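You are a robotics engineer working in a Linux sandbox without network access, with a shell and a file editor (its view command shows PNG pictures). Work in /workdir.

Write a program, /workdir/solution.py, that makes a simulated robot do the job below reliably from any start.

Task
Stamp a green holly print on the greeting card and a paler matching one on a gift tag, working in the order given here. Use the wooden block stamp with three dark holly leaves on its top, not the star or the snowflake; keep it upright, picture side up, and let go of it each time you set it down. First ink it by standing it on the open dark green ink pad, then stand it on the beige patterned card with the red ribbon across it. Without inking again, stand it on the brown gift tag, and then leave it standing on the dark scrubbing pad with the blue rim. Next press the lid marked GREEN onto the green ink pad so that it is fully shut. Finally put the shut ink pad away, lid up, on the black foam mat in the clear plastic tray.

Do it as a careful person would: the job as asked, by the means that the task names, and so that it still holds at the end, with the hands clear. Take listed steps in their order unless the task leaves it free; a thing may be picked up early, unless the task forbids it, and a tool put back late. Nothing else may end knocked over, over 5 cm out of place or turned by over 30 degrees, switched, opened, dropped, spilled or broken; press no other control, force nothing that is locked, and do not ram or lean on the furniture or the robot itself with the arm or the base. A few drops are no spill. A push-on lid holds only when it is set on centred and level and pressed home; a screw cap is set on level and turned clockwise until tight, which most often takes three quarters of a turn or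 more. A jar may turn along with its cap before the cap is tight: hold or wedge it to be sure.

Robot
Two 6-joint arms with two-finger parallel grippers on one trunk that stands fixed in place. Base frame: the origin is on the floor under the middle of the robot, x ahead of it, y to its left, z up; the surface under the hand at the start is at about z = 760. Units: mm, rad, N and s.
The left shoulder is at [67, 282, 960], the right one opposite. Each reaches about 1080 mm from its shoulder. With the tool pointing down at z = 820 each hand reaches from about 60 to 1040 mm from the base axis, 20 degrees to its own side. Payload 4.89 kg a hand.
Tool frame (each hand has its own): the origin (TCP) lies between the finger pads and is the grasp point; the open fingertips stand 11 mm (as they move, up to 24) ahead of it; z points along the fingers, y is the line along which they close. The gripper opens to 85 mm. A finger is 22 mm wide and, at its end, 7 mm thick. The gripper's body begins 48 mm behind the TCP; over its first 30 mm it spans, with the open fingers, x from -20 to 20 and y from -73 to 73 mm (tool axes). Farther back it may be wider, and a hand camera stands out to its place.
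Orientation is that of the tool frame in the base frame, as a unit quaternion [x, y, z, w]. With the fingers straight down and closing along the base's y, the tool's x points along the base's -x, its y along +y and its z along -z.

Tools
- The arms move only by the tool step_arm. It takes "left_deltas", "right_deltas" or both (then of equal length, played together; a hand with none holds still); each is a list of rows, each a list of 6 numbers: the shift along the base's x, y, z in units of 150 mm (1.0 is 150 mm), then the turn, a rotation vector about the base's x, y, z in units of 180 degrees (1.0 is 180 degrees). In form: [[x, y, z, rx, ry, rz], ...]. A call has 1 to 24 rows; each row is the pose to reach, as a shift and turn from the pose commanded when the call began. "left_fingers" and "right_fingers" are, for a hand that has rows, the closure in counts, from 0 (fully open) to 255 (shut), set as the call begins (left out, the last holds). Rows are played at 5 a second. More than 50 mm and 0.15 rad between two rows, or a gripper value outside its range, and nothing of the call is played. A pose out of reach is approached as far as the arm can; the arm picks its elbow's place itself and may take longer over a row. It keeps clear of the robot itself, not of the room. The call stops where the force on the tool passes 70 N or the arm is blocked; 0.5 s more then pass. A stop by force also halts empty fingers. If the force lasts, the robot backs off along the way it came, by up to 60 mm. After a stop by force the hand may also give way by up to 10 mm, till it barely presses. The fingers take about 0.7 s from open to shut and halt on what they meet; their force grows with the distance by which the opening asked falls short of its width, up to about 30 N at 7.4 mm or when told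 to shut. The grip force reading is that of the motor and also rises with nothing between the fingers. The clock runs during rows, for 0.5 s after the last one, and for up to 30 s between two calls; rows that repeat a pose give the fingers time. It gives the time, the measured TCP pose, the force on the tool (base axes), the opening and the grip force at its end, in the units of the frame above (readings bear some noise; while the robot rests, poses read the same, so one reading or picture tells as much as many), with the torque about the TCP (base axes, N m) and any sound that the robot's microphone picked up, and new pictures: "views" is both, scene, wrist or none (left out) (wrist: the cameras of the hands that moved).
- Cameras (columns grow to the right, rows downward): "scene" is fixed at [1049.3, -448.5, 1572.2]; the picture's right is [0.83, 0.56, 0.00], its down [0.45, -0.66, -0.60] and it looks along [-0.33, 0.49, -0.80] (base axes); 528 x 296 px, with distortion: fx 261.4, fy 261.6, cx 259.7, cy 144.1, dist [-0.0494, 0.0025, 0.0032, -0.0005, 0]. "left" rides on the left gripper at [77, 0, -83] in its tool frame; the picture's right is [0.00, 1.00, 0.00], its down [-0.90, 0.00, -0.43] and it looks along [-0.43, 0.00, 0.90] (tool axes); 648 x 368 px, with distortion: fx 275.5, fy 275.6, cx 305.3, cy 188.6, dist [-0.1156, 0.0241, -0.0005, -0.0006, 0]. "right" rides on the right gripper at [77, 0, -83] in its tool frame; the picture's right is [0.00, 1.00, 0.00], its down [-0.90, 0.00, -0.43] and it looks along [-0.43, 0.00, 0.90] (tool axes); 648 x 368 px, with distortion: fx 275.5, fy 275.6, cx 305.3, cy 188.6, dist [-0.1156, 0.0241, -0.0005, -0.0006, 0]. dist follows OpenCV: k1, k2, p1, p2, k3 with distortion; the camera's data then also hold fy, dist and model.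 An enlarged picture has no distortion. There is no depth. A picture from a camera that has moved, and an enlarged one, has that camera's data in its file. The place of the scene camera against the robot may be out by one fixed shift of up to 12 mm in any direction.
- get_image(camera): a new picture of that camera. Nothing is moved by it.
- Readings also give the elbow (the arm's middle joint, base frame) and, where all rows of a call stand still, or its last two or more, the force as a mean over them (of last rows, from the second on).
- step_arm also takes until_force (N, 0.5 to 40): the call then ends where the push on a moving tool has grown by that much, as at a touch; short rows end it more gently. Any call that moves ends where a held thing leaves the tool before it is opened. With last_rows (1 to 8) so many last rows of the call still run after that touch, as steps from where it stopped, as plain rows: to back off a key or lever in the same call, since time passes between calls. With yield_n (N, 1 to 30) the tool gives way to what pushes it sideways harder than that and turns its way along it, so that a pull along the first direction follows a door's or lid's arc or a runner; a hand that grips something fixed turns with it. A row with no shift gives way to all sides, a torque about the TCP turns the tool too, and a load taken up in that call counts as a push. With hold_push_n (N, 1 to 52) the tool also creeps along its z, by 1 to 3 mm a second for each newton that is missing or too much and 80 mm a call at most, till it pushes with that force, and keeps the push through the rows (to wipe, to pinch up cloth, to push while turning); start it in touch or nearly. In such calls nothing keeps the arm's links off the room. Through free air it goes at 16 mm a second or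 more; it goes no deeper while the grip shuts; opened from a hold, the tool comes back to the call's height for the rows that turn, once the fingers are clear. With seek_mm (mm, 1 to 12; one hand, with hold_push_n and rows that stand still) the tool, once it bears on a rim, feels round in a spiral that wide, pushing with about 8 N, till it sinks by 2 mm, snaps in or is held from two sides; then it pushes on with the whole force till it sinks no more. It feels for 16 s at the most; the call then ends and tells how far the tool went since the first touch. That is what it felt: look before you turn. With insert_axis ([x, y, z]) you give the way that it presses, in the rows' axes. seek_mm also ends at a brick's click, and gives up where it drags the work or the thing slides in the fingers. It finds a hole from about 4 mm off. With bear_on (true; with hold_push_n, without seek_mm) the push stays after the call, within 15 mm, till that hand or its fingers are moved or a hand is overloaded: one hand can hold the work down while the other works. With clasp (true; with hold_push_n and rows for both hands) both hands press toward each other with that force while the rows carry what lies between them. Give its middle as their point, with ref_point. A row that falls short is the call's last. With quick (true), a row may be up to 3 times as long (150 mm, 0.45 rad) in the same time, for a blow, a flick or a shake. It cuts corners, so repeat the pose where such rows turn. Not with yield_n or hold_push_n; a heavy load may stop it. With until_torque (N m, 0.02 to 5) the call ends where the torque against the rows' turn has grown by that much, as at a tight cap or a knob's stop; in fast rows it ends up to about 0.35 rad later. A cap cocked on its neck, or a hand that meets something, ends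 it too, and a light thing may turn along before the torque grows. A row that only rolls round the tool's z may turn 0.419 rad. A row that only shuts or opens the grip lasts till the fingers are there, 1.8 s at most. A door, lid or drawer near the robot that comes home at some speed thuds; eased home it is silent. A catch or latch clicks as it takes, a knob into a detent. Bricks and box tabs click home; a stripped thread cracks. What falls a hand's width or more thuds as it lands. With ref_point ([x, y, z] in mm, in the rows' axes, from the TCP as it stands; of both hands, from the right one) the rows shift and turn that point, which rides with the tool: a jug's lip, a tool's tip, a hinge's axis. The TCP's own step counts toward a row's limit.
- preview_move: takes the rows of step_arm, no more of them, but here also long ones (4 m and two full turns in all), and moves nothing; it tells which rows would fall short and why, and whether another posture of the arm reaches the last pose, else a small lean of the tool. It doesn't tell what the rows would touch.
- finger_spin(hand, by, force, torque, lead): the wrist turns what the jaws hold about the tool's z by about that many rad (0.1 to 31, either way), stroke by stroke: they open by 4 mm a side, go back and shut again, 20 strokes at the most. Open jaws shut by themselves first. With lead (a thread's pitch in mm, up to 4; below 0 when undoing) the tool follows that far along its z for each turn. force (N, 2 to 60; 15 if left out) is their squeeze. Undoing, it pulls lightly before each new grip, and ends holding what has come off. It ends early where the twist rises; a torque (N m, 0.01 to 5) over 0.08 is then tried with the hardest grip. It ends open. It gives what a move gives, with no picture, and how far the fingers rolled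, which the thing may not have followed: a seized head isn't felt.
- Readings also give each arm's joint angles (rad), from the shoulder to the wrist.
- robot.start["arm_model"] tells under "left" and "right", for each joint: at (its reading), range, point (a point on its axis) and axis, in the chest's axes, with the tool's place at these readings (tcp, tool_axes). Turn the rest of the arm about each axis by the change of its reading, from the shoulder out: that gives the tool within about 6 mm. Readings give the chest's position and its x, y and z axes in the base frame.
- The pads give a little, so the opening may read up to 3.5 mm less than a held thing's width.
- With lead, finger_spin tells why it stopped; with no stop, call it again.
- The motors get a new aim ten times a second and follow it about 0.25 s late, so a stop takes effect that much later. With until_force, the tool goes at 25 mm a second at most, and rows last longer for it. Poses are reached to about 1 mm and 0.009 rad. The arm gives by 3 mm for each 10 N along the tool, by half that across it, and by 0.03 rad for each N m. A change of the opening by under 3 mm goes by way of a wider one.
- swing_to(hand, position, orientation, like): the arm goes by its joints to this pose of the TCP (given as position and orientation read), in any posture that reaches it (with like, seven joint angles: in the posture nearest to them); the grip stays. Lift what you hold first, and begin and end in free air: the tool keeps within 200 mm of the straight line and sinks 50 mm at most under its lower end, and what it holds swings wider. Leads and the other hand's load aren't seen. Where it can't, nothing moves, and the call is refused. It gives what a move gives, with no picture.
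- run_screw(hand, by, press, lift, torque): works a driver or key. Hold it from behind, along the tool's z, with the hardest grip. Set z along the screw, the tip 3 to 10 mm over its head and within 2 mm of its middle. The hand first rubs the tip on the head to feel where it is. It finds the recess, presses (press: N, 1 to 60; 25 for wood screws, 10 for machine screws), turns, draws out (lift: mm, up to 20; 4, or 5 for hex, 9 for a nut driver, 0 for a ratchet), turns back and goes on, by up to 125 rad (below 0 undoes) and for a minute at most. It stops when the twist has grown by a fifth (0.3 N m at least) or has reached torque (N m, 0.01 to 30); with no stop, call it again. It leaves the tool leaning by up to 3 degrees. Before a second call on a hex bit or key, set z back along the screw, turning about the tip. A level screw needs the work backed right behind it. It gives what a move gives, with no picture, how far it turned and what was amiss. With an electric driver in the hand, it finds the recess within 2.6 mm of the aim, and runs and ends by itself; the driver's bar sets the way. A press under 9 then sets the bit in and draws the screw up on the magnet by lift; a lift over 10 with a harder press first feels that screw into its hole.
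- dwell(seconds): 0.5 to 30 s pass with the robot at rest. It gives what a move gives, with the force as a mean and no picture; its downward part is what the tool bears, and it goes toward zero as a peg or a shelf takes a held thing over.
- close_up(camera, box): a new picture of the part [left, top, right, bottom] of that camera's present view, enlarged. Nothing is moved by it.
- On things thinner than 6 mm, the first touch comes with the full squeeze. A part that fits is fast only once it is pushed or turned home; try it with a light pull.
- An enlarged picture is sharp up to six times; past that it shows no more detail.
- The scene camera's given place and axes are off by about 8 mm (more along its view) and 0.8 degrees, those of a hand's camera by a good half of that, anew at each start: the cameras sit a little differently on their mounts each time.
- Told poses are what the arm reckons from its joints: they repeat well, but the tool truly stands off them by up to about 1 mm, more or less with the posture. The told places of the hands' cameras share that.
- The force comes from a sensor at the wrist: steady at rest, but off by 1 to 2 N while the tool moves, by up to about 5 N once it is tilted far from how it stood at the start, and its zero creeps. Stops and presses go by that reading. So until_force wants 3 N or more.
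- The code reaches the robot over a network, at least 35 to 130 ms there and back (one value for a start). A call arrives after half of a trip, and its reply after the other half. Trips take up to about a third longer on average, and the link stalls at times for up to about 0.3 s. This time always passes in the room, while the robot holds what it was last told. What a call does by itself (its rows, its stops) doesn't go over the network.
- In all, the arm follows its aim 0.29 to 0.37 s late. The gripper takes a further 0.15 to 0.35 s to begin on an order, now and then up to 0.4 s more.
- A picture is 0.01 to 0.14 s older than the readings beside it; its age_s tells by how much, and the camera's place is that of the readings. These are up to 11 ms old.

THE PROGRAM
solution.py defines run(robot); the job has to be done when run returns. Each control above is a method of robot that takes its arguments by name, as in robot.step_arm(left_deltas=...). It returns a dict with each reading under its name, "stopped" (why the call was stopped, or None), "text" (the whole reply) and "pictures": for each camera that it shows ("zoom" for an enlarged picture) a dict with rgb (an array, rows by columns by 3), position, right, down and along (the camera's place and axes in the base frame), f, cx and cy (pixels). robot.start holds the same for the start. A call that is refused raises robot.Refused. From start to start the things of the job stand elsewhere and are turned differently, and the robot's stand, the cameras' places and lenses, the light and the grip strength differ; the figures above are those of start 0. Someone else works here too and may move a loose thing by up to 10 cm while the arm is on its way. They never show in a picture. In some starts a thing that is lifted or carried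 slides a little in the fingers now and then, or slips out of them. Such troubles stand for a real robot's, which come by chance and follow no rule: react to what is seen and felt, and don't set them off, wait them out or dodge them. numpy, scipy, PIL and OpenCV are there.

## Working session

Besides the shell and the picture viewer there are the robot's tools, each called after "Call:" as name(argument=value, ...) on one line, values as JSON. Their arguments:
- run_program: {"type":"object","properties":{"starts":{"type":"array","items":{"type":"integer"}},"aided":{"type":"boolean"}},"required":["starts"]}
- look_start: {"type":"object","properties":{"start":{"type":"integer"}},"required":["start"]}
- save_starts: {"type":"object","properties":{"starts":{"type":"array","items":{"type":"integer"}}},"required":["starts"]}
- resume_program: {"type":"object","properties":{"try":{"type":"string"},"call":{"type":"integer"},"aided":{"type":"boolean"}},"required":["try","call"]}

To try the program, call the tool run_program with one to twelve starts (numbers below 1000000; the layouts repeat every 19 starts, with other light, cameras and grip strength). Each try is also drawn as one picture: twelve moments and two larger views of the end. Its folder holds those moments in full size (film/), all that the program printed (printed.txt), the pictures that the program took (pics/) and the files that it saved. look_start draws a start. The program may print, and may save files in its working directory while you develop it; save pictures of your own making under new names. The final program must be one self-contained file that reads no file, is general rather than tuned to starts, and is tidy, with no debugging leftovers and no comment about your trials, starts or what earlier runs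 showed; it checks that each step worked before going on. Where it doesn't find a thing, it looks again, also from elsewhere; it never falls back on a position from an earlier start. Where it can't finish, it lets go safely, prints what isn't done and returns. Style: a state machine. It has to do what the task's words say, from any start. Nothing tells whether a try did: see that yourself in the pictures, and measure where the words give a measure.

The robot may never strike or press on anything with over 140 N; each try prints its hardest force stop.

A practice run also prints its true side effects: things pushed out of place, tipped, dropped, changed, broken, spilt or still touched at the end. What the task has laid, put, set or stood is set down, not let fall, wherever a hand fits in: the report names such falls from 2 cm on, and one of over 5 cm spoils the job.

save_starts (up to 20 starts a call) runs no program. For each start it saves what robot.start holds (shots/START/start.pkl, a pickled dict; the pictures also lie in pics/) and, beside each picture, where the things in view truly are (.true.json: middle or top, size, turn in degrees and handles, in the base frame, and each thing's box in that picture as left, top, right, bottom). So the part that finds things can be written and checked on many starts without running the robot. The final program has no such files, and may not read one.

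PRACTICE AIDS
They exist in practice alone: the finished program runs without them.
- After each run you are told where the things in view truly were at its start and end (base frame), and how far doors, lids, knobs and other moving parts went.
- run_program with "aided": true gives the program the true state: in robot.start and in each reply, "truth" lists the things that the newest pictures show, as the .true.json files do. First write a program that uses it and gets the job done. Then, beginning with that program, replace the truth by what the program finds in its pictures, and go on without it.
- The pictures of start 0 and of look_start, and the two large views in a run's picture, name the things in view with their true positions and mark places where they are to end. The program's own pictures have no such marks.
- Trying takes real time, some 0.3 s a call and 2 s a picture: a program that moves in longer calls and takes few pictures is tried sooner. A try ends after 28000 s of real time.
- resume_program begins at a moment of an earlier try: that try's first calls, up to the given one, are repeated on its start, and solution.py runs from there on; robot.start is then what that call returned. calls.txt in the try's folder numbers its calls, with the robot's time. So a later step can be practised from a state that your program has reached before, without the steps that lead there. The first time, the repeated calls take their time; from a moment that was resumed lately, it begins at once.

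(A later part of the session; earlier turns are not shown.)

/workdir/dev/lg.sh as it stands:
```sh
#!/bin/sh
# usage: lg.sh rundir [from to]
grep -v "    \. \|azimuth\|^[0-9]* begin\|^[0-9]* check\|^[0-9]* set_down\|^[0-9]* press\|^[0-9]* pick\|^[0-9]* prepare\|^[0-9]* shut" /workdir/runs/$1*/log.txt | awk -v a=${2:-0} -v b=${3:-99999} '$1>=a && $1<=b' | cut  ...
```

```bash
cd /workdir; F='print\|pressed\|touch\|snap\|carry'; for r in 2 5 19; do echo S$r; dev/lg.sh 021_start$r | grep "$F" | cut -c1-100 | sed 's/the //g; s/early/e/' | head -15 | tr '\n' ';'; echo; done; awk '$1>=262 && $1<=292' runs/021_start2/log.txt | cut -c1-130 | tail -32
```

```text
S2
41 carry ink stamp t=60.5;52   pressed ink stamp e -0.10 tilt 0.25 t=69.7;83 carry stamp card t=97.1;94   pressed stamp card e -0.00 tilt 0.23 t=105.6;104 carry stamp gift tag t=113.0;108   print stamp card [21.7 2.66 3.91];117   pressed stamp gift tag e 0.20 tilt 0.16 t=123.4;141 carry stand stamp on scrubbing pad t=143.2;145   print stamp gift tag [23.1 4.10 1.52];154   pressed stand stamp on scrubbing pad e 0.20 tilt 0.14 t=152.9;178 carry bring ink pad within reach of both hands t=175.2;187   pressed bring ink pad within reach of both hands e 0.40 tilt 0.26 t=186.7;210 carry press lid onto ink pad t=205.0;222   touch e 1.60 err [0.58 0.12] 0.3;223   snap True 0.30;
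S5
41 carry ink stamp t=65.2;52   pressed ink stamp e 0.10 tilt 0.24 t=75.9;88 carry stamp card t=106.0;99   pressed stamp card e -0.20 tilt 0.16 t=115.8;113 carry stamp gift tag t=124.3;117   print stamp card [37.9 4.30 6.14];126   pressed stamp gift tag e -0.39 tilt 0.19 t=135.7;150 carry stand stamp on scrubbing pad t=156.0;154   print stamp gift tag [16.86 2.43 1.25];163   pressed stand stamp on scrubbing pad e 0.10 tilt 0.21 t=165.3;187 carry bring ink pad within reach of both hands t=188.7;196   pressed bring ink pad within reach of both hands e -0.10 tilt 0.19 t=200.5;219 carry press lid onto ink pad t=220.1;321 carry lay lid flat t=320.3;330   pressed lay lid flat e 0.89 tilt 0.11 t=330.6;
S19
66 carry ink stamp t=79.7;77   pressed ink stamp e -0.20 tilt 0.13 t=90.4;117 carry stamp card t=117.5;128   pressed stamp card e 0.22 tilt 0.22 t=126.6;142 carry stamp gift tag t=134.5;146   print stamp card [37.3 4.18 5.48];155   pressed stamp gift tag e -0.10 tilt 0.13 t=144.1;179 carry stand stamp on scrubbing pad t=162.7;183   print stamp gift tag [3.80 0.63 0.39];192   pressed stand stamp on scrubbing pad e -0.10 tilt 0.01 t=171.2;222 carry bring ink pad within reach of both hands t=193.8;231   pressed bring ink pad within reach of both hands e 0.67 tilt 0.15 t=205.2;254 carry press lid onto ink pad t=223.8;269   touch e 1.50 err [-0.14 0.53] 0.0;270   snap True 0.10;
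267 carry put the ink pad on the foam mat t=275.5
268     . r 5 [443.5 98.9 820.8] [-0.10 -0.20 -0.50] 67.90 
269   slide [-0.01 0.02 0.03] like 0.99 err [-1.21 1.55 39.9] tilt 0.2 true 0
271     . r 22 [802.5 -234.0 820.6] [-0.40 0.40 0.00] 67.90 
272   slide [-0.00 0.01 0.02] like 0.97 err [361.7 -333.8 39.7] tilt 0.1 true 0
274   still foam mat [0.14 0.36 -0.02] q 0.77 shown 0.13 tilt 0.00 err [0.14 0.33] -0.2
274 set_down put the ink pad on the foam mat
276     . r 3 [802.8 -233.9 804.7] [0.70 0.00 0.30] 67.90 
277   slide [0.00 -0.00 0.02] like 0.97 err [362.0 -333.7 23.8] tilt 0.2 true 0
277 press put the ink pad on the foam mat
278     . r 13 [802.8 -233.8 792.1] [-0.10 -0.10 0.90] 67.90 
279     . r 1 [802.8 -233.8 792.0] [-0.10 -0.30 1.20] 67.90 
279   pressed put the ink pad on the foam mat early -6.50 tilt 0.11 t=289.1
279 !! Setback: the shut ink pad did not come down on its place
279 recover put the ink pad on the foam mat
279 carry put the ink pad on the foam mat t=289.1
280     . r 4 [802.7 -233.9 820.7] [0.20 0.50 -0.50] 67.90 
281   slide [-0.00 0.01 0.02] like 0.97 err [361.9 -333.7 39.8] tilt 0.2 true 0
283     . r 3 [802.8 -233.9 820.6] [0.10 0.20 -0.60] 67.90 
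284   slide [-0.00 0.01 0.02] like 0.98 err [362.0 -333.7 39.7] tilt 0.1 true 0
286   still foam mat [0.05 0.07 -0.01] q 0.76 shown 0.13 tilt 0.00 err [0.19 0.39] -0.2
286 set_down put the ink pad on the foam mat
288     . r 3 [802.4 -233.0 804.9] [0.30 0.10 0.40] 67.90 
289   slide [0.00 0.00 0.01] like 0.97 err [361.6 -332.8 24.0] tilt 0.1 true 0
289 press put the ink pad on the foam mat
290     . r 13 [802.4 -233.8 792.4] [-0.10 0.30 1.20] 67.90 
291     . r 1 [802.4 -233.9 792.3] [0.20 0.30 0.60] 67.90 
291   pressed put the ink pad on the foam mat early -6.20 tilt 0.15 t=298.3
291 !! Setback: the shut ink pad did not come down on its place
291 recover put the ink pad on the foam mat
291 carry put the ink pad on the foam mat t=298.3
292     . r 4 [802.3 -233.7 820.4] [0.30 0.10 -0.50] 67.90 
```

```bash
cd /workdir; wc -l dev/main.py; sed -n 1,400p dev/main.py
```

```text
1134 dev/main.py
"""Stamps a holly print on a card and a gift tag, then shuts the ink pad and puts it away.

The job is a list of chores, each of which takes one thing to one place.  A state machine runs
every chore through pick, carry, set down and check, and recovers when one of these fails.
Things are found with the hand cameras, by their colours first and then by their edges.
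Lengths are in mm, angles in degrees and poses are 4 x 4 matrices in the base frame.
"""
import itertools
from collections import namedtuple

import cv2
import numpy as np
from scipy.ndimage import gaussian_filter1d
from scipy.optimize import least_squares
from scipy.spatial.transform import Rotation

TABLE = 760.0
CARRY_FOOT = TABLE + 38      # a carried thing's underside passes just over the things on the table
TRAVEL_Z = TABLE + 115       # an empty hand's TCP passes over everything in the working area
SHOULDERS = {"left": np.array([67.0, 400.0]), "right": np.array([67.0, -400.0])}
HOVER = 6                    # a thing is looked at once more this far over its place
TOUCH = 3.5                  # the push, in N, by which a touch is felt
TRIES_PER_CHORE = 8


# ---------------------------------------------------------------- geometry

def frame(position, rotation):
    pose = np.eye(4)
    pose[:3, :3], pose[:3, 3] = rotation, position
    return pose


def twist(change):
    """The pose for a shift and a rotation vector."""
    return frame(change[:3], Rotation.from_rotvec(change[3:], degrees=True).as_matrix())


def difference(start, goal):
    """The shift and the rotation vector, in base axes, that lead from one pose to another."""
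    turn = Rotation.from_matrix(goal[:3, :3] @ start[:3, :3].T).as_rotvec(degrees=True)
    return np.r_[goal[:3, 3] - start[:3, 3], turn]


def changed(pose, change):
    """A pose after a shift and a turn about its own origin, both in base axes."""
    return frame(pose[:3, 3] + change[:3], twist(change)[:3, :3] @ pose[:3, :3])


def raised(pose, by):
    return level(0, 0, by, 0) @ pose


def level(x, y, z, yaw):
    """The pose of something that stands level."""
    return twist((x, y, z, 0, 0, yaw))


def tool_pose(x, y, z, yaw, lean=0):
    """Fingers down and the camera behind them; a lean points the fingers ahead."""
    return level(x, y, z, yaw) @ twist((0, 0, 0, 0, 180 - lean, 0))


def yaw_of(pose):
    """The turn about the vertical, read from the y axis so that it also suits a leaning tool."""
    return np.degrees(np.arctan2(-pose[0, 1], pose[1, 1]))


def tilt_of(pose):
    return np.degrees(np.arccos(min(abs(pose[2, 2]), 1)))


def wrap(degrees, period=360):
    return (degrees + period / 2) % period - period / 2


def apply(pose, points):
    return np.asarray(points, float) @ pose[:3, :3].T + pose[:3, 3]


def inverse(pose):
    return np.linalg.inv(pose)


def box(xs, ys, zs=(0,)):
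    """All points with these coordinates."""
    return np.array(list(itertools.product(xs, ys, zs)), float)


def block(half_x, half_y, zs=(0,)):
    return box((-half_x, half_x), (-half_y, half_y), zs)


def patch(x_from, x_to, y_from, y_to):
    """Points spread over a rectangle."""
    return box(*(np.linspace(a, b, int((b - a) / 4) + 2) for a, b in ((x_from, x_to), (y_from, y_to))))


def ring(half_x, half_y):
    """Points along the edge of a rectangle."""
    points = patch(-half_x, half_x, -half_y, half_y)
    return points[(abs(points[:, :2]) >= (half_x, half_y)).any(axis=1)]


def grid(half_x, half_y, step):
    """Points of the plane z = 0, with x along the columns and y along the rows."""
    xs, ys = (np.arange(-round(half / step), round(half / step) + 1) * step for half in (half_x, half_y))
    return np.dstack([*np.meshgrid(xs, ys), np.zeros((len(ys), len(xs)))])


def seen_from(eye, points):
    """Where points appear on the plane z = 0 to an eye."""
    return (eye + (points - eye) * (eye[2] / (eye[2] - points[:, 2:])))[:, :2]


def within(pose, half, points):
    """Whether points lie over the rectangle of this half size about a level pose."""
    return (abs(apply(inverse(pose), points)[..., :2]) <= half).all(axis=-1)


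def fingertip(opening):
    """How far the fingertips stand ahead of the TCP."""
    return np.interp(opening, [20, 40, 56.5, 68.5, 76.4, 85.3], [23.6, 22.1, 19.4, 16.6, 14.0, 10.6])


def finger_solids(opening):
    """Convex solids in the tool frame that enclose the fingers."""
    gap, tip = opening / 2, fingertip(opening)
    pad = np.vstack([box((-13, 13), (gap - 1, gap + 10), (tip + 2,)),
                     box((-13, 13), (gap - 1, gap + 18), (tip - 8, tip - 42))])
    link = np.vstack([box((-17, 17), (gap - 1, gap + 22), (tip - 38,)),
                      box((-20, 20), (gap - 12, 76), (-44, -58))])
    return [solid * (1, side, 1) for solid in (pad, link) for side in (1, -1)]


# ---------------------------------------------------------------- what the things look like

# Colours are log brightness, log red/green and log blue/green, each less that of the table.
Colour = namedtuple("Colour", "middle tolerance")
TABLETOP = Colour((-0.05, 0.0, 0.0), (0.6, 0.075, 0.16))
CREAM = Colour((0.5, 0.02, 0.0), (0.48, 0.12, 0.18))
LEAF = Colour((-0.8, 0.06, 0.05), (1.0, 0.3, 0.4))
FELT = Colour((-0.55, -0.26, 0.07), (0.65, 0.11, 0.2))
BAND = Colour((-0.2, -0.29, 0.1), (0.9, 0.15, 0.3))
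WHITE = Colour((0.65, -0.1, 0.26), (0.6, 0.12, 0.16))
BLACK = Colour((-0.55, -0.12, 0.26), (0.85, 0.2, 0.35))
RIBBON = Colour((0.03, 0.53, 0.03), (0.7, 0.3, 0.25))
BEIGE = Colour((0.4, -0.06, -0.03), (0.6, 0.11, 0.2))
KRAFT = Colour((0.17, 0.15, -0.1), (0.55, 0.08, 0.16))
FOAM = Colour((-0.6, -0.07, 0.25), (0.55, 0.15, 0.25))
BLUE = Colour((-0.1, -0.35, 0.42), (0.8, 0.22, 0.25))

# A model's origin is the middle of the thing's top.  An area is a colour, +1 where it must show or
# -1 where it must not, and points.  An edge is a convex part and the colour step met on leaving it.
Model = namedtuple("Model", "name half height period step areas edges")


def stamp_model():
    def on_leaves(points):
        return [apply(level(0, 0, 0, angle), points) for angle in (-90, 27.5, 152)]

    face = grid(16, 16, 2).reshape(-1, 3)
    ribs = np.vstack(on_leaves(box(np.arange(1, 15), (0,))))
    bare = face[np.linalg.norm(face[:, None] - ribs, axis=2).min(axis=1) > 5.5]
    blade = np.vstack([box((4.2, 16.4), (-0.5, 0.5)), box((6.3, 13.3), (-2.5, 2.5)), box((9.7,), (-3.2, 3.2))])
    return Model("holly stamp", (20, 20), 24, 360, 1.25,
                 [(CREAM, 1, bare), (LEAF, 1, np.vstack(on_leaves(box(np.arange(6, 13), (-1.4, 1.4)))))],
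                 [(block(20, 20), (-2, 0, 0))] + [(leaf, (1, 0, 0)) for leaf in on_leaves(blade)])


def lid_model(name, height):
    dot = np.array([(6.2 * np.cos(a) - 31.3, 6.2 * np.sin(a), 0) for a in np.radians(np.arange(0, 360, 30))])
    white = np.vstack([patch(-17, 39, -25, -3), patch(-17, 39, 14, 25)])
    band = np.vstack([patch(-39, -24, 10, 25), patch(-39, -24, -25, -10)])
    return Model(name, (48, 34), height, 360, 2.0,
                 [(WHITE, 1, white), (BAND, 1, band), (BLACK, 1, ring(45.3, 31.2))],
                 [(box((-20.4, 42.2), (-28.2, 28.2)), (-1, 0, 0)), (dot, (-1, 0, 0)),
                  (block(47.8, 33.8, (0, 1 - height)), (1.5, 0, 0))])


STAMP = stamp_model()
LID = lid_model("green lid", 12)
SHUT_PAD = lid_model("shut ink pad", 19.3)
PAD = Model("ink pad", (48, 34), 15.5, 180, 2.0,
            [(FELT, 1, patch(-36, 36, -22, 22)), (FELT, -1, ring(45, 31))],
            [(block(39.7, 25.7, (0, -2.5)), (0, 5, 0)),
             (np.vstack([block(47.5, 33.4, (-9, -14.5)), block(39, 25)]), (1.5, 0, 0))])
CARD = Model("card", (59, 60), 1, 360, 2.5,
             [(RIBBON, 1, patch(-55, 55, -3, 8)),
              (BEIGE, 1, np.vstack([patch(-54, 54, -55, -11), patch(-54, 54, 16, 55)]))],
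             [(block(58.4, 60), (0, 0, 4)), (box((-58.4, 58.4), (-6.5, 11.5)), (0, -2, 1))])
TAG = Model("gift tag", (25, 45), 0.4, 360, 2.0,
            [(KRAFT, 1, patch(-21, 21, -41, 33)), (KRAFT, -1, ring(30, 50))],
            [(np.vstack([box((-25.1, 25.1), (-45.1, 33.5)), box((-13.5, 13.5), (45.1,))]), (0, -8, 0))])
SCRUBBER = Model("scrubbing pad", (68, 44), 15, 180, 2.0,
                 [(FOAM, 1, patch(-56, 56, -32, 32)), (BLUE, 1, ring(63.5, 39.5))],
                 [(block(60.8, 36.8), (0.5, -3, 0)), (block(67.3, 43.3, (-4, -14)), (0, 2, -1))])
MAT = Model("foam mat", (64, 48), 16, 180, 2.5,
            [(FOAM, 1, patch(-60, 60, -44, 44)), (FOAM, -1, ring(77, 61)), (BLUE, -1, ring(64, 42))],
            [(block(64, 48, (0, -11)), (1.5, 1, -1))])


def evidence(colours, colour):
    """From +1 for that very colour to -1 for a clearly different one."""
    distance = (((colours - np.float32(colour.middle)) / np.float32(colour.tolerance)) ** 2).sum(axis=-1)
    return 2 / (1 + distance ** 2) - 1


def solid(model, pose, margin=0):
    return apply(pose, block(*np.add(model.half, margin), (margin, -model.height - margin)))


# ---------------------------------------------------------------- pictures

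Sighting = namedtuple("Sighting", "pose quality shown view")
ANY_POSE = np.diag([10, 10, 3, 4, 4, 10])
ANY_HEIGHT, SAME_HEIGHT = ANY_POSE[[0, 1, 2, 5]], ANY_POSE[[0, 1, 5]]


class View:
    """A picture of a hand camera, with the geometry that maps it to the base frame."""

    def __init__(self, picture, mount, table_colour):
        logs = np.log(picture["rgb"].astype(np.float32) + 8)
        tint = cv2.GaussianBlur(logs[..., ::2] - logs[..., 1:2], (0, 0), 0.8)
        self.colours = np.dstack([logs.mean(axis=2), tint]) - np.float32(table_colour)
        axes = np.column_stack([picture["right"], picture["down"], picture["along"]])
        self.told = frame(picture["position"], Rotation.from_matrix(axes).as_matrix())
        self.camera = self.told @ twist(mount)
        self.focal = np.array([picture["f"], picture.get("fy", picture["f"])])
        self.middle = np.array([picture["cx"], picture["cy"]]) - 0.5
        self.distortion = picture.get("dist", np.zeros(5))
        self.clear = np.ones(logs.shape[:2], np.uint8)

    def hide(self, solids):
        """Marks what lies behind these convex solids as not in view."""
        for corners in solids:
            cv2.fillConvexPoly(self.clear, cv2.convexHull(self.project(corners).astype(np.int32)), 0)
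        return self

    def project(self, points):
        """Pixels of points in the base frame."""
        local = (points - self.camera[:3, 3]) @ self.camera[:3, :3]
        depth = np.maximum(local[..., 2], 1.0)
        x, y = local[..., 0] / depth, local[..., 1] / depth
        k1, k2, p1, p2 = self.distortion[:4]
        r2 = x * x + y * y
        gain = 1 + k1 * r2 + k2 * r2 * r2
        bent = np.stack([x * gain + 2 * p1 * x * y + p2 * (r2 + 2 * x * x),
                         y * gain + 2 * p2 * x * y + p1 * (r2 + 2 * y * y)], axis=-1)
        return np.clip(bent * self.focal + self.middle, -9000, 9000)

    def sample(self, points):
        """Colours at a two-dimensional array of points, and which of them are in clear view."""
        pixels = self.project(points).astype(np.float32)
        colours = cv2.remap(self.colours, pixels, None, cv2.INTER_LINEAR, borderMode=cv2.BORDER_REPLICATE)
        return colours, cv2.remap(self.clear, pixels, None, cv2.INTER_NEAREST) > 0

    def at_height(self, pose, height):
        """A pose slid along the line of sight to this height."""
        eye = self.camera[:3, 3]
        return frame(eye + (pose[:3, 3] - eye) * (eye[2] - height) / (eye[2] - pose[2, 3]), pose[:3, :3])

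    def agreement(self, model, pose):
        """For each area of the model: the mean evidence, with shade and glare allowed for, and the share in view."""
        results, cast = [], None
        for colour, sign, points in model.areas:
            colours, seen = self.sample(apply(pose, points)[None])
            if cast is None:
                found = np.median(colours[seen], axis=0) if seen.any() else colour.middle
                cast = np.clip(np.subtract(colour.middle, found), (0, -0.08, -0.15), (1.1, 0.08, 0.15))
            results.append([(sign * evidence(colours + cast, colour) * seen).mean(), seen.mean()])
        return np.transpose(results)

    def candidates(self, model, centre, radius):
        """The level poses about a centre at which the colours suit the model best."""
        points = grid(*[radius + max(model.half) * 1.5] * 2, model.step) + centre
        colours, seen = self.sample(points)
        seen &= np.linalg.norm(points - self.camera[:3, 3], axis=2) < 2.6 * (self.camera[2, 3] - centre[2])
        maps = [sign * evidence(colours, colour) * seen for colour, sign, _ in model.areas]
        allowed = np.linalg.norm(points - centre, axis=2) <= radius
        peaks = []
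        for yaw in range(0, model.period, 9):
            total = 0
            for image, (_, _, spots) in zip(maps, model.areas):
                cells = np.round(apply(level(0, 0, 0, yaw), spots)[:, :2] / model.step).astype(int)
                size = abs(cells).max()
                kernel = np.zeros((2 * size + 1, 2 * size + 1), np.float32)
                np.add.at(kernel, (cells[:, 1] + size, cells[:, 0] + size), 1 / len(cells))
                total = total + cv2.filter2D(image, -1, kernel, borderType=cv2.BORDER_CONSTANT)
            total = np.where(allowed, total / len(maps), -1)
            best = np.unravel_index(total.argmax(), total.shape)
            peaks.append((total[best], points[best], yaw))
        chosen = []
        for score, point, yaw in sorted(peaks, key=lambda peak: -peak[0]):
            if score > 0.12 and all(np.linalg.norm(point - other) > 15 or abs(wrap(yaw - turned, model.period)) > 20
                                    for other, turned in chosen):
                chosen.append((point, yaw))
        return [level(*point, yaw) for point, yaw in chosen[:6]]

    def edges(self, model, pose, reach):
        """Seeks the fitting colour step across each of the model's edges, in the plane of its top."""
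        eye = apply(inverse(pose), self.camera[:3, 3])
        anchors, normals, steps = [], [], []
        for corners, step in model.edges:
            outline = seen_from(eye, corners)
            hull = cv2.convexHull(outline.astype(np.float32), returnPoints=False)[:, 0]
            for first, second in zip(hull, np.roll(hull, -1)):
                along = outline[second] - outline[first]
                length = np.linalg.norm(along)
                count = min(round(length * 14 / max(model.half)), 40)
                for share in (np.arange(count) + 1) / (count + 1):
                    anchors.append(corners[first] + share * (corners[second] - corners[first]))
                    normals.append((along[1] / length, -along[0] / length))
                    steps.append(step)
        anchors, normals = np.array(anchors), np.array(normals)
        blur = max(0.25, 0.8 * np.linalg.norm(eye) / self.focal[0])
        offsets = np.arange(-reach - 2 * blur, reach + 2 * blur, blur / 2)
        spots = seen_from(eye, anchors)[:, None] + normals[:, None] * offsets[:, None]
        profile, seen = 0, True
        for aside in (-0.8, 0, 0.8):
            line = spots + aside * normals[:, None, ::-1] * (1, -1)
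            colours, clear = self.sample(apply(pose, np.pad(line, ((0, 0), (0, 0), (0, 1)))))
            profile, seen = profile + np.einsum("nkc,nc->nk", colours, steps) / 3, seen & clear.all(axis=1)
        slope = np.maximum(gaussian_filter1d(profile, 2, axis=1, order=1, mode="nearest"), 0)
        peak = (slope * np.exp(-(offsets / (1.5 * reach)) ** 2)).argmax(axis=1)
        near = slope * (abs(np.arange(len(offsets)) - peak[:, None]) <= 4)
        found = (near ** 2 @ offsets) / ((near ** 2).sum(axis=1) + 1e-12)
        targets = seen_from(eye, anchors) + normals * found[:, None]
        return eye, anchors[seen], normals[seen], targets[seen], near.sum(axis=1)[seen], blur

    def fit(self, model, pose, motions=ANY_HEIGHT):
        """Draws a pose onto the edges in the picture, by the motions (in its own axes) that it may make."""
        for reach in np.array((2.2, 1.6, 1.0, 0.7)) * model.step:
            eye, anchors, normals, targets, strength, blur = self.edges(model, pose, reach)
            if len(anchors) < 20:
                return Sighting(pose, 0, 0, self)
            gaps = np.array([((seen_from(eye, apply(twist(0.01 * motion), anchors)) - targets) * normals).sum(axis=1)
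                             for motion in (np.zeros(6), *motions)])
            slopes, amounts, left = 100 * (gaps[1:] - gaps[0]), 0, gaps[0]
            for scale in reach / np.arange(1, 5):
                weighted = slopes * np.clip(strength / 0.5, 0, 1) ** 2 / (1 + (left / scale) ** 2)
                amounts = -np.linalg.solve(weighted @ slopes.T + np.eye(len(motions)), weighted @ gaps[0])
                left = gaps[0] + amounts @ slopes
            pose = pose @ twist(amounts @ motions)
        on_edge = (strength > 0.2) & (abs(left) < 0.5 * model.step + 0.3 * blur)
        support = np.min(on_edge @ normals ** 2 / ((normals ** 2).sum(axis=0) + 1))
        match, shown = self.agreement(model, pose)
        return Sighting(pose, (np.min((match + 0.02) / (shown + 0.04)) + support) / 2, shown.min(), self)

    def detect(self, model, centre, radius, guesses=(), shown=0.6, may_lean=False):
        """The best sighting of a thing about a centre, or None."""
        poses = [level(*guess[:3, 3], yaw_of(guess)) for guess in guesses] + self.candidates(model, centre, radius)
        best = best_of(seen for seen in (self.fit(model, pose) for pose in poses) if seen.shown >= shown)
        if best and may_lean and best.quality > 0.1:
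            leaning = self.fit(model, self.fit(model, best.pose, ANY_POSE).pose, ANY_POSE)
            DBG('   lean?', model.name, best.quality, leaning.quality, tilt_of(leaning.pose), lvl=3)
            if tilt_of(leaning.pose) > 3.5 and leaning.quality > best.quality + 0.04:
                best = leaning
        return best if best and best.quality > 0.52 else None

    def clutter(self, points, free=(TABLETOP,)):
        """From 0 where the surface has one of the free colours to 1 where it has not; 0.3 out of view."""
        colours, seen = self.sample(points)
        colours = cv2.blur(colours, (3, 3))
        return np.where(seen, np.max([evidence(colours, colour) for colour in free], axis=0) < 0, 0.3)


class Face:
    """The pattern on a held thing's top, by which its slides between the finger pads are followed."""

    def __init__(self, view, model, tool, hold):
        self.points = grid(model.half[0] - 4, model.half[1] - 4, max(model.half) / 32).reshape(-1, 3)
        self.tool = inverse(view.told) @ tool
        self.pattern = self.read(self.detail(view), (tool @ hold)[None])[0]

    @staticmethod
    def detail(view):
        """Takes light and shade out of a view."""
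        view.colours = cv2.GaussianBlur(view.colours, (0, 0), 1) - cv2.GaussianBlur(view.colours, (0, 0), 3)
        return view

    def read(self, view, poses, chosen=slice(None)):
        colours, seen = view.sample(self.points[chosen] @ poses[:, :3, :3].transpose(0, 2, 1) + poses[:, None, :3, 3])
        values = colours[..., :2] * (1, 2) * seen[..., None]
        return values / (np.linalg.norm(values, axis=(1, 2), keepdims=True) + 1e-9)

    def track(self, view, hold):
        """How the thing now sits in the tool frame, and how well the pattern matches there."""
        view, tool, pivot = self.detail(view), view.told @ self.tool, level(0, 0, 12, 0)

        def holds(slides):
            return np.array([pivot @ twist((x, 0, z, 0, pitch, 0)) @ inverse(pivot) @ hold for x, z, pitch in slides])

        def refine(slide):
            for _ in range(10):
                values = self.read(view, tool @ holds(slide + 0.2 * np.eye(4, 3, -1))).reshape(4, -1)
                slopes, left = (values[1:] - values[0]) / 0.2, self.pattern.ravel() - values[0]
                slide = slide + np.clip(np.linalg.solve(slopes @ slopes.T + 1e-5 * np.eye(3), slopes @ left), -3, 3)
            return values[0] @ self.pattern.ravel(), slide
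```

```bash
cd /workdir; sed -n 400,780p dev/main.py
```

```text
            return values[0] @ self.pattern.ravel(), slide

        likeness, slide = refine(np.zeros(3))
        if likeness < 0.75:
            slides = box(np.arange(-20, 21, 1.5), np.arange(-6, 21, 2), np.arange(-40, 41, 4))
            some = np.argsort(-np.linalg.norm(self.pattern, axis=1))[:600:3]
            scores = np.einsum("nkc,kc->n", self.read(view, tool @ holds(slides), some), self.pattern[some])
            likeness, slide = max([(likeness, slide), *map(refine, slides[np.argsort(-scores)[:6]])],
                                  key=lambda result: result[0])
        return holds([slide])[0], likeness


def best_of(sightings):
    return max(sightings, key=lambda seen: seen.quality + 0.2 * seen.shown, default=None)


def calibrate(groups):
    """The camera's offset on its mount, and the things' poses, with which all sightings agree best."""
    bundles = []
    for model, sightings in groups:
        best = best_of(sightings)
        guess = best.view.at_height(best.pose, TABLE + model.height)
        bundle = []
        for seen in sightings:
            turned = yaw_of(seen.pose) - yaw_of(guess)
            apart = np.linalg.norm(seen.view.at_height(seen.pose, guess[2, 3])[:3, 3] - guess[:3, 3])
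            if apart < 30 and abs(wrap(turned, 180)) < 6:
                pose = inverse(seen.view.camera) @ seen.pose @ level(0, 0, 0, wrap(turned, 180) - turned)
                noise = 0.3 + 0.6 * np.linalg.norm(pose[:3, 3]) / seen.view.focal[0]
                bundle.append((seen.view.told, apply(pose, block(*model.half)), noise))
        bundles.append((block(*model.half)[:, :2], guess, bundle))

    def poses(values):
        return [guess @ level(x, y, 0, yaw) for (_, guess, _), (x, y, yaw) in zip(bundles, values[6:].reshape(-1, 3))]

    def misfit(values):
        gaps = [values[:6] / (4, 4, 7, 0.4, 0.4, 0.4)]
        for (corners, _, bundle), pose in zip(bundles, poses(values)):
            for told, rays, noise in bundle:
                camera = inverse(pose) @ told @ twist(values[:6])
                gaps.append((seen_from(camera[:3, 3], apply(camera, rays)) - corners).ravel() / noise)
        return np.concatenate(gaps)

    values = least_squares(misfit, np.zeros(6 + 3 * len(bundles)), loss="soft_l1").x
    values = least_squares(misfit, values, loss="cauchy", f_scale=2).x
    return values[:6], poses(values)


# ---------------------------------------------------------------- the hands

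class Setback(Exception):
    """A step has not worked, and may be tried again."""


class Hand:
    """One arm with its gripper and camera, and what it holds."""

    def __init__(self, robot, side):
        self.robot, self.side = robot, side
        self.read(robot.start)
        self.aim = self.pose
        self.mount, self.table_colour = np.zeros(6), np.zeros(3)
        self.load = None        # the model of the held thing
        self.hold = None        # its pose in the tool frame
        self.lost_at = None     # about where it slipped out
        self.face = None        # how its top looked when it was gripped

    def read(self, reply):
        turn = Rotation.from_quat(reply[f"{self.side}_orientation"]).as_matrix()
        self.pose = frame(reply[f"{self.side}_position"], turn)
        self.opening = reply[f"{self.side}_width"]

    def rows(self, poses):
        return {f"{self.side}_deltas": [(difference(self.aim, pose) / np.repeat((150, 180), 3)).tolist()
                                        for pose in poses]}

    def move(self, *goals, step=45, rest=0, **options):
        """Goes through the goals in straight lines.  Gives the last reply; a stop ends the move."""
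        begun, path = self.pose, [self.aim]
        for goal in goals:
            start = path[-1]
            change = difference(start, goal)
            count = int(max(np.linalg.norm(change[:3]) / step, np.linalg.norm(change[3:]) / 8)) + 1
            path += [changed(start, change * (k + 1) / count) for k in range(count)]
        path = path[1:] + path[-1:] * rest
        for first in range(0, len(path), 24):
            part = path[first:first + 24]
            reply = self.robot.step_arm(**self.rows(part), **options)
            self.read(reply)
            if reply["stopped"] or "out of reach" in reply["text"]:
                on_line = "on the row" in str(reply["stopped"])
                self.aim = raised(part[-1], self.pose[2, 3] - part[-1][2, 3]) if on_line else self.pose
                break
            self.aim = part[-1]
        if self.load and self.opening < 2 * self.load.half[1] - 8:
            name, self.load = self.load.name, None
            self.lost_at = changed(self.pose, difference(self.pose, begun) * min(0.5, 60 / (1 + np.linalg.norm(begun[:3, 3] - self.pose[:3, 3]))))
            raise Setback(f"the {name} slipped out of the fingers")
        return reply

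    def go(self, *goals, **options):
        """A move through free air, which has to arrive."""
        self.move(*goals, **options)
        if np.linalg.norm(self.aim[:3, 3] - goals[-1][:3, 3]) > 6:
            raise Setback(f"the {self.side} hand did not get where it was sent")

    def travel(self, goal):
        """Goes to a pose over the top of things, or at the present height with a load."""
        goals = [goal]
        if not self.load and np.linalg.norm(goal[:2, 3] - self.aim[:2, 3]) > 25:
            goals = [self.lifted(self.aim), self.lifted(goal), goal]
        self.go(*goals, step=25 if self.load else 45, rest=2)

    def lifted(self, pose):
        """A pose at the travelling height or above, drawn in as far as the arm's reach needs."""
        if pose[2, 3] >= TRAVEL_Z:
            return pose
        return self.drawn_in(raised(pose, TRAVEL_Z - pose[2, 3]))

    def drawn_in(self, pose):
        for _ in range(16):
            if self.reaches(pose):
                break
            pose = self.outward(pose, -20)
        return pose

    def outward(self, pose, by):
        """A pose shifted away from the shoulder."""
        angle = np.radians(self.bearing(pose))
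        return level(by * np.cos(angle), by * np.sin(angle), 0, 0) @ pose

    def ahead(self, by):
        """The aim shifted level, away from the camera."""
        return level(*by * level(0, 0, 0, yaw_of(self.aim))[:3, 0], 0) @ self.aim

    def bearing(self, pose):
        x, y = pose[:2, 3] - SHOULDERS[self.side]
        return np.degrees(np.arctan2(y, x))

    def reaches(self, pose, margin=5):
        reply = self.robot.preview_move(**self.rows([self.outward(pose, margin)]))
        return "every row is in reach" in reply["text"]

    def trim(self, goal):
        """Takes out what the arm stands off a pose."""
        for _ in range(3):
            error = difference(self.pose, goal)
            if abs(error).max() < 0.4:
                break
            self.move(changed(self.aim, error), step=5, rest=1)

    def grip(self, opening):
        if abs(opening - self.opening) > 2:
            fingers = {f"{self.side}_fingers": round((85 - opening) * 3)}
            self.read(self.robot.step_arm(**self.rows([self.aim]), **fingers))

    def press(self, force, gap=0):
        """Goes down by a gap and on till the push has grown to a force, then eases off.  Gives the reply."""
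        reply = self.move(raised(self.aim, -gap - 3 - force / 1.1), step=1, until_force=force)
        if not reply["stopped"]:
            self.move(raised(self.aim, self.pose[2, 3] - self.aim[2, 3]))
        return reply

    def look(self, about=None, hide=True):
        """A new picture; enlarged about some points, given with the view in which they were seen."""
        if about is None:
            picture = self.robot.get_image(camera=self.side)["pictures"][self.side]
        else:
            view, points = about
            size = np.array(view.clear.shape[::-1])
            pixels = view.project(points)
            span = np.clip(max(np.ptp(pixels, axis=0) / size), 0.2, 1) * size
            corner = np.clip((pixels.min(axis=0) + pixels.max(axis=0) - span) / 2, 0, size - span)
            window = [int(value) for value in (*corner, *(corner + span))]
            picture = self.robot.close_up(camera=self.side, box=window)["pictures"]["zoom"]
        view = View(picture, self.mount, self.table_colour)
        DBG_LOOK(self, picture)
        if hide:
            view.hide(apply(self.pose, part) for part in finger_solids(self.opening))
            view.hide([solid(self.load, self.pose @ self.hold, 2)] if self.load else [])
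        return view

    def take_hold(self, model, pose):
        """Shuts the fingers on a thing that stands at a pose, and learns how it sits in them."""
        self.grip(0)
        if abs(self.opening - 2 * model.half[1] + 1) > 3.5:
            raise Setback(f"the fingers did not close on the {model.name}")
        pose = self.centred(pose)
        wide = self.look(hide=False)
        seen = self.look((wide, solid(model, pose, 4)), hide=False).fit(model, pose, SAME_HEIGHT)
        DBG('  hold', model.name, 'q', seen.quality, 'vs centred', difference(inverse(self.pose) @ pose, inverse(self.pose) @ seen.pose)[[0, 1, 5]], TRUTH(model.name, seen.pose))
        self.load, self.hold = model, inverse(self.pose) @ (seen.pose if seen.quality > 0.55 else pose)
        self.face = Face(wide, model, self.pose, self.hold)

    def centred(self, pose):
        """A thing's pose once the fingers have squared it up and drawn it to their middle."""
        hold = inverse(self.pose) @ pose
        across = max(np.vstack([hold[:3, :2].T, -hold[:3, :2].T]), key=lambda axis: axis[1])
        return self.pose @ changed(hold, np.r_[0, -hold[1, 3], 0, np.degrees(np.cross(across, (0, 1, 0)))])

    def follow_slide(self):
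        """Updates how the held thing sits in the fingers; tells whether it has slid."""
        hold, likeness = self.face.track(self.look(hide=False), self.hold)
        slide = difference(self.hold, hold)
        DBG('  slide', slide[[0, 2, 4]], 'like', likeness, TRUTH(self.load.name, self.pose @ hold @ level(0, 0, -self.load.height / 2, 0), True))
        if likeness < 0.5 or abs(slide).max() < 1:
            return False
        self.hold = hold
        return True


# ---------------------------------------------------------------- the job

# A chore takes a thing to a spot on a target (None: bare table) and presses it down with a force.
# "square" is the angle to whose multiples it is turned against the target (None: any turn will do),
# and "leeway" is how far from the target's middle it may end.
Chore = namedtuple("Chore", "text side thing target spot square force leeway")
INK = Chore("ink the stamp", "left", STAMP, PAD, (0, 0), None, 11, (22, 9))
PRINT_CARD = Chore("stamp the card", "left", STAMP, CARD, (3, -26), None, 8, (40, 41))
PRINT_TAG = Chore("stamp the gift tag", "left", STAMP, TAG, (0, 0), 90, 11, (9, 26))
SCRUB = Chore("stand the stamp on the scrubbing pad", "left", STAMP, SCRUBBER, (0, 0), 90, TOUCH, (40, 18))
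FETCH_PAD = Chore("bring the ink pad within reach of both hands", "left", PAD, None, (0, 0), None, TOUCH, (25, 25))
LAY_LID = Chore("lay the lid flat", "left", LID, None, (0, 0), None, TOUCH, (25, 25))
SHUT = Chore("press the lid onto the ink pad", "left", LID, PAD, (0, 0), 180, 17, (3, 3))
PUT_AWAY = Chore("put the ink pad on the foam mat", "right", SHUT_PAD, MAT, (0, 0), 180, TOUCH, (15, 12))

# Where the lid is tried, about the middle of the pad, if it keeps coming down on the rim.
LID_OFFSETS = [(0, 0), (0, 0), (1.2, 0), (-1.2, 0), (0, 1.2), (0, -1.2)]

# For each thing that is picked up: how far over its foot the fingertips grip, and the opening to pass it.
GRIPS = {STAMP.name: (6, 53), PAD.name: (2.2, 77), LID.name: (3, 77), SHUT_PAD.name: (5, 77)}
LOOKOUTS = {"left": [(520, 200, 1020, 0, -5), (600, 20, 990, -25, 0), (760, 130, 960, -70, 0),
                     (720, 170, 1020, 0, 5), (760, 200, 960, 65, 0)],
            "right": [(560, -20, 1000, 20, 0), (700, -160, 1000, 0, 5), (720, -200, 960, 60, 0),
                      (720, -160, 960, -50, 0)]}
PARKED = {"left": (480, 400, 1050, 0), "right": (480, -400, 1050, 0)}


def grip_pose(model, lean):
    """The tool's pose, in a thing's frame, for gripping it across its width."""
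    sine, cosine = np.sin(np.radians(lean)), np.cos(np.radians(lean))
    height = GRIPS[model.name][0] + fingertip(2 * model.half[1]) * cosine + 11 * sine
    return tool_pose(-12 * sine, 0, height - model.height, 0, lean)


def detour(start, end, obstacle, berth):
    """The poses by which a straight way from start to end is bent round an obstacle."""
    way = end[:2, 3] - start[:2, 3]
    share = (obstacle - start[:2, 3]) @ way / (way @ way + 1e-9)
    nearest = changed(start, difference(start, end) * share)
    aside = nearest[:2, 3] - obstacle
    gap = np.linalg.norm(aside) + 1e-9
    if not 0 < share < 1 or gap > berth:
        return [end]
    return [level(*aside * (1.15 * berth / gap - 1), 0, 0) @ nearest, end]


class Job:
    """The state machine: each state is a method that returns the next one."""

    def __init__(self, robot):
        self.robot = robot
        self.hands = {side: Hand(robot, side) for side in ("left", "right")}
        self.chores = [INK, PRINT_CARD, PRINT_TAG, SCRUB, FETCH_PAD, SHUT, PUT_AWAY]
        self.known = {}         # where each thing was last seen, by name
        self.models = {}
        self.views = {}         # the last picture in which each thing was seen from above
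        self.surveyed = set()   # the hands that have looked over the table
        self.dropped = set()    # the things that may not stand level
        self.setbacks = 0
        self.place = None       # the piece of table chosen for a chore without a target
        self.place_yaw = 0      # the turn of the hand that is planned for setting down
        self.goal = None        # where the thing of the present chore is to stand
        self.unsure = False     # whether the held thing was picked up from a slant
        self.rim_touches = 0
        self.unchecked = None   # the chore whose print still lies under the stamp
        self.faults = []

    @property
    def chore(self):
        return self.chores[0]

    @property
    def hand(self):
        return self.hands[self.chore.side]

    def run(self):
        state = self.begin
        while state:
            try:
                DBG(state.__name__, self.chores and self.chore.text, lvl=2)
                state = state()
            except (Setback, self.robot.Refused) as setback:
                print(f"Setback: {setback}")
                self.setbacks += 1
                state = self.recover if self.setbacks < TRIES_PER_CHORE else self.give_up
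        for fault in self.faults + [chore.text for chore in self.chores]:
            print(f"Not done: {fault}")

    # ------------------------------------------------------------ finding things

    def remember(self, model, pose):
        self.known[model.name], self.models[model.name] = pose, model

    def others(self, model):
        return [(self.models[name], pose) for name, pose in self.known.items() if name != model.name]

    def look(self, model, about=None):
        """A picture in which the stamp, if it stands on the thing that is sought, is left out."""
        view = self.hand.look(about)
        stamp = self.known.get(STAMP.name)
        if model is not STAMP and stamp is not None and self.hand.load is not STAMP:
            view.hide([solid(STAMP, stamp, 1)])
        return view

    def still_there(self, model):
        """Tells whether a thing stands about where it was, even if it is partly hidden, and pins it down."""
        last = self.known[model.name]
        motions = ANY_POSE if tilt_of(last) > 1 else SAME_HEIGHT
        wide = self.look(model)
        close = self.look(model, (wide, solid(model, last, 12)))
        seen = best_of(close.fit(model, guess, motions) for guess in (last, wide.fit(model, last, motions).pose))
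        DBG('  still', model.name, difference(last, seen.pose)[[0, 1, 5]], 'q', seen.quality, 'shown', seen.shown, 'tilt', tilt_of(seen.pose), TRUTH(model.name, seen.pose))
        if seen.quality < 0.35 or abs(difference(last, seen.pose)).max() > 7:
            return False
        self.remember(model, seen.pose)
        return True

    def spot(self, model, everywhere=False):
        """Looks for a thing from where the hand is, pins it down in a close-up and tells whether it did."""
        wide, may_lean = self.look(model), model.name in self.dropped
        if everywhere:
            seen = wide.detect(model, np.r_[self.hand.pose[:2, 3], TABLE + model.height], 340, may_lean=may_lean)
        else:
            last = self.known[model.name]
            seen = wide.detect(model, last[:3, 3], 135, [last], may_lean=may_lean)
        if seen is not None:
            close = self.look(model, (wide, solid(model, seen.pose, 12)))
            seen = close.detect(model, seen.pose[:3, 3], 5, [seen.pose], 0.5, may_lean)
        if seen is None:
            DBG('  not seen', model.name)
            return False
        pose = seen.pose if tilt_of(seen.pose) > 1 else close.at_height(seen.pose, self.support(model, seen.pose) + model.height)
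        DBG('  spot', model.name, pose[:3, 3], yaw_of(pose), 'q', seen.quality, 'shown', seen.shown, 'dz', seen.pose[2, 3] - pose[2, 3], 'tilt', tilt_of(pose), TRUTH(model.name, pose))
        self.remember(model, pose)
        self.views[model.name] = wide
        return True

    def support(self, model, pose):
        """The height of what a thing that is seen at this pose stands on."""
        if model.name not in GRIPS:
            return TABLE
        foot = pose[2, 3] - model.height
        tops = [other[2, 3] for kind, other in self.others(model) if within(other, kind.half, pose[:3, 3])]
        return next((top for top in [*sorted(tops, reverse=True), TABLE] if abs(top - foot) < 6), max(foot, TABLE))

    def overlook(self, pose, height, turn=0, aside=0):
        """Puts the camera where it has a good view of a place; a held thing stays upright."""
        hand = self.hand
        lean = tilt_of(hand.aim) if hand.load else 0
        view = tool_pose(*pose[:2, 3], height, hand.bearing(pose) + turn, lean) @ level(-15, aside, 0, 0)
        hand.travel(hand.drawn_in(view))

    def find(self, model):
        """Finds a thing: over its last place, then from either side, then from all over the table."""
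        if model.name in self.known:
            for height, aside in ((TRAVEL_Z + 10, 0), (TRAVEL_Z + 80, 150), (TRAVEL_Z + 80, -150)):
                self.overlook(self.known[model.name], height, aside=aside)
                if self.spot(model):
                    return self.look_closer(model) if aside else None
        for x, y, z, yaw, lean in LOOKOUTS[self.hand.side]:
            self.hand.travel(tool_pose(x, y, z, yaw, tilt_of(self.hand.aim) if self.hand.load else lean))
            if self.spot(model, everywhere=True):
                return self.look_closer(model)
        raise Setback(f"the {model.name} is not to be seen")

    def look_closer(self, model):
        self.overlook(self.known[model.name], TRAVEL_Z + 10)
        self.spot(model)

    def clutter(self, view, points, free):
```

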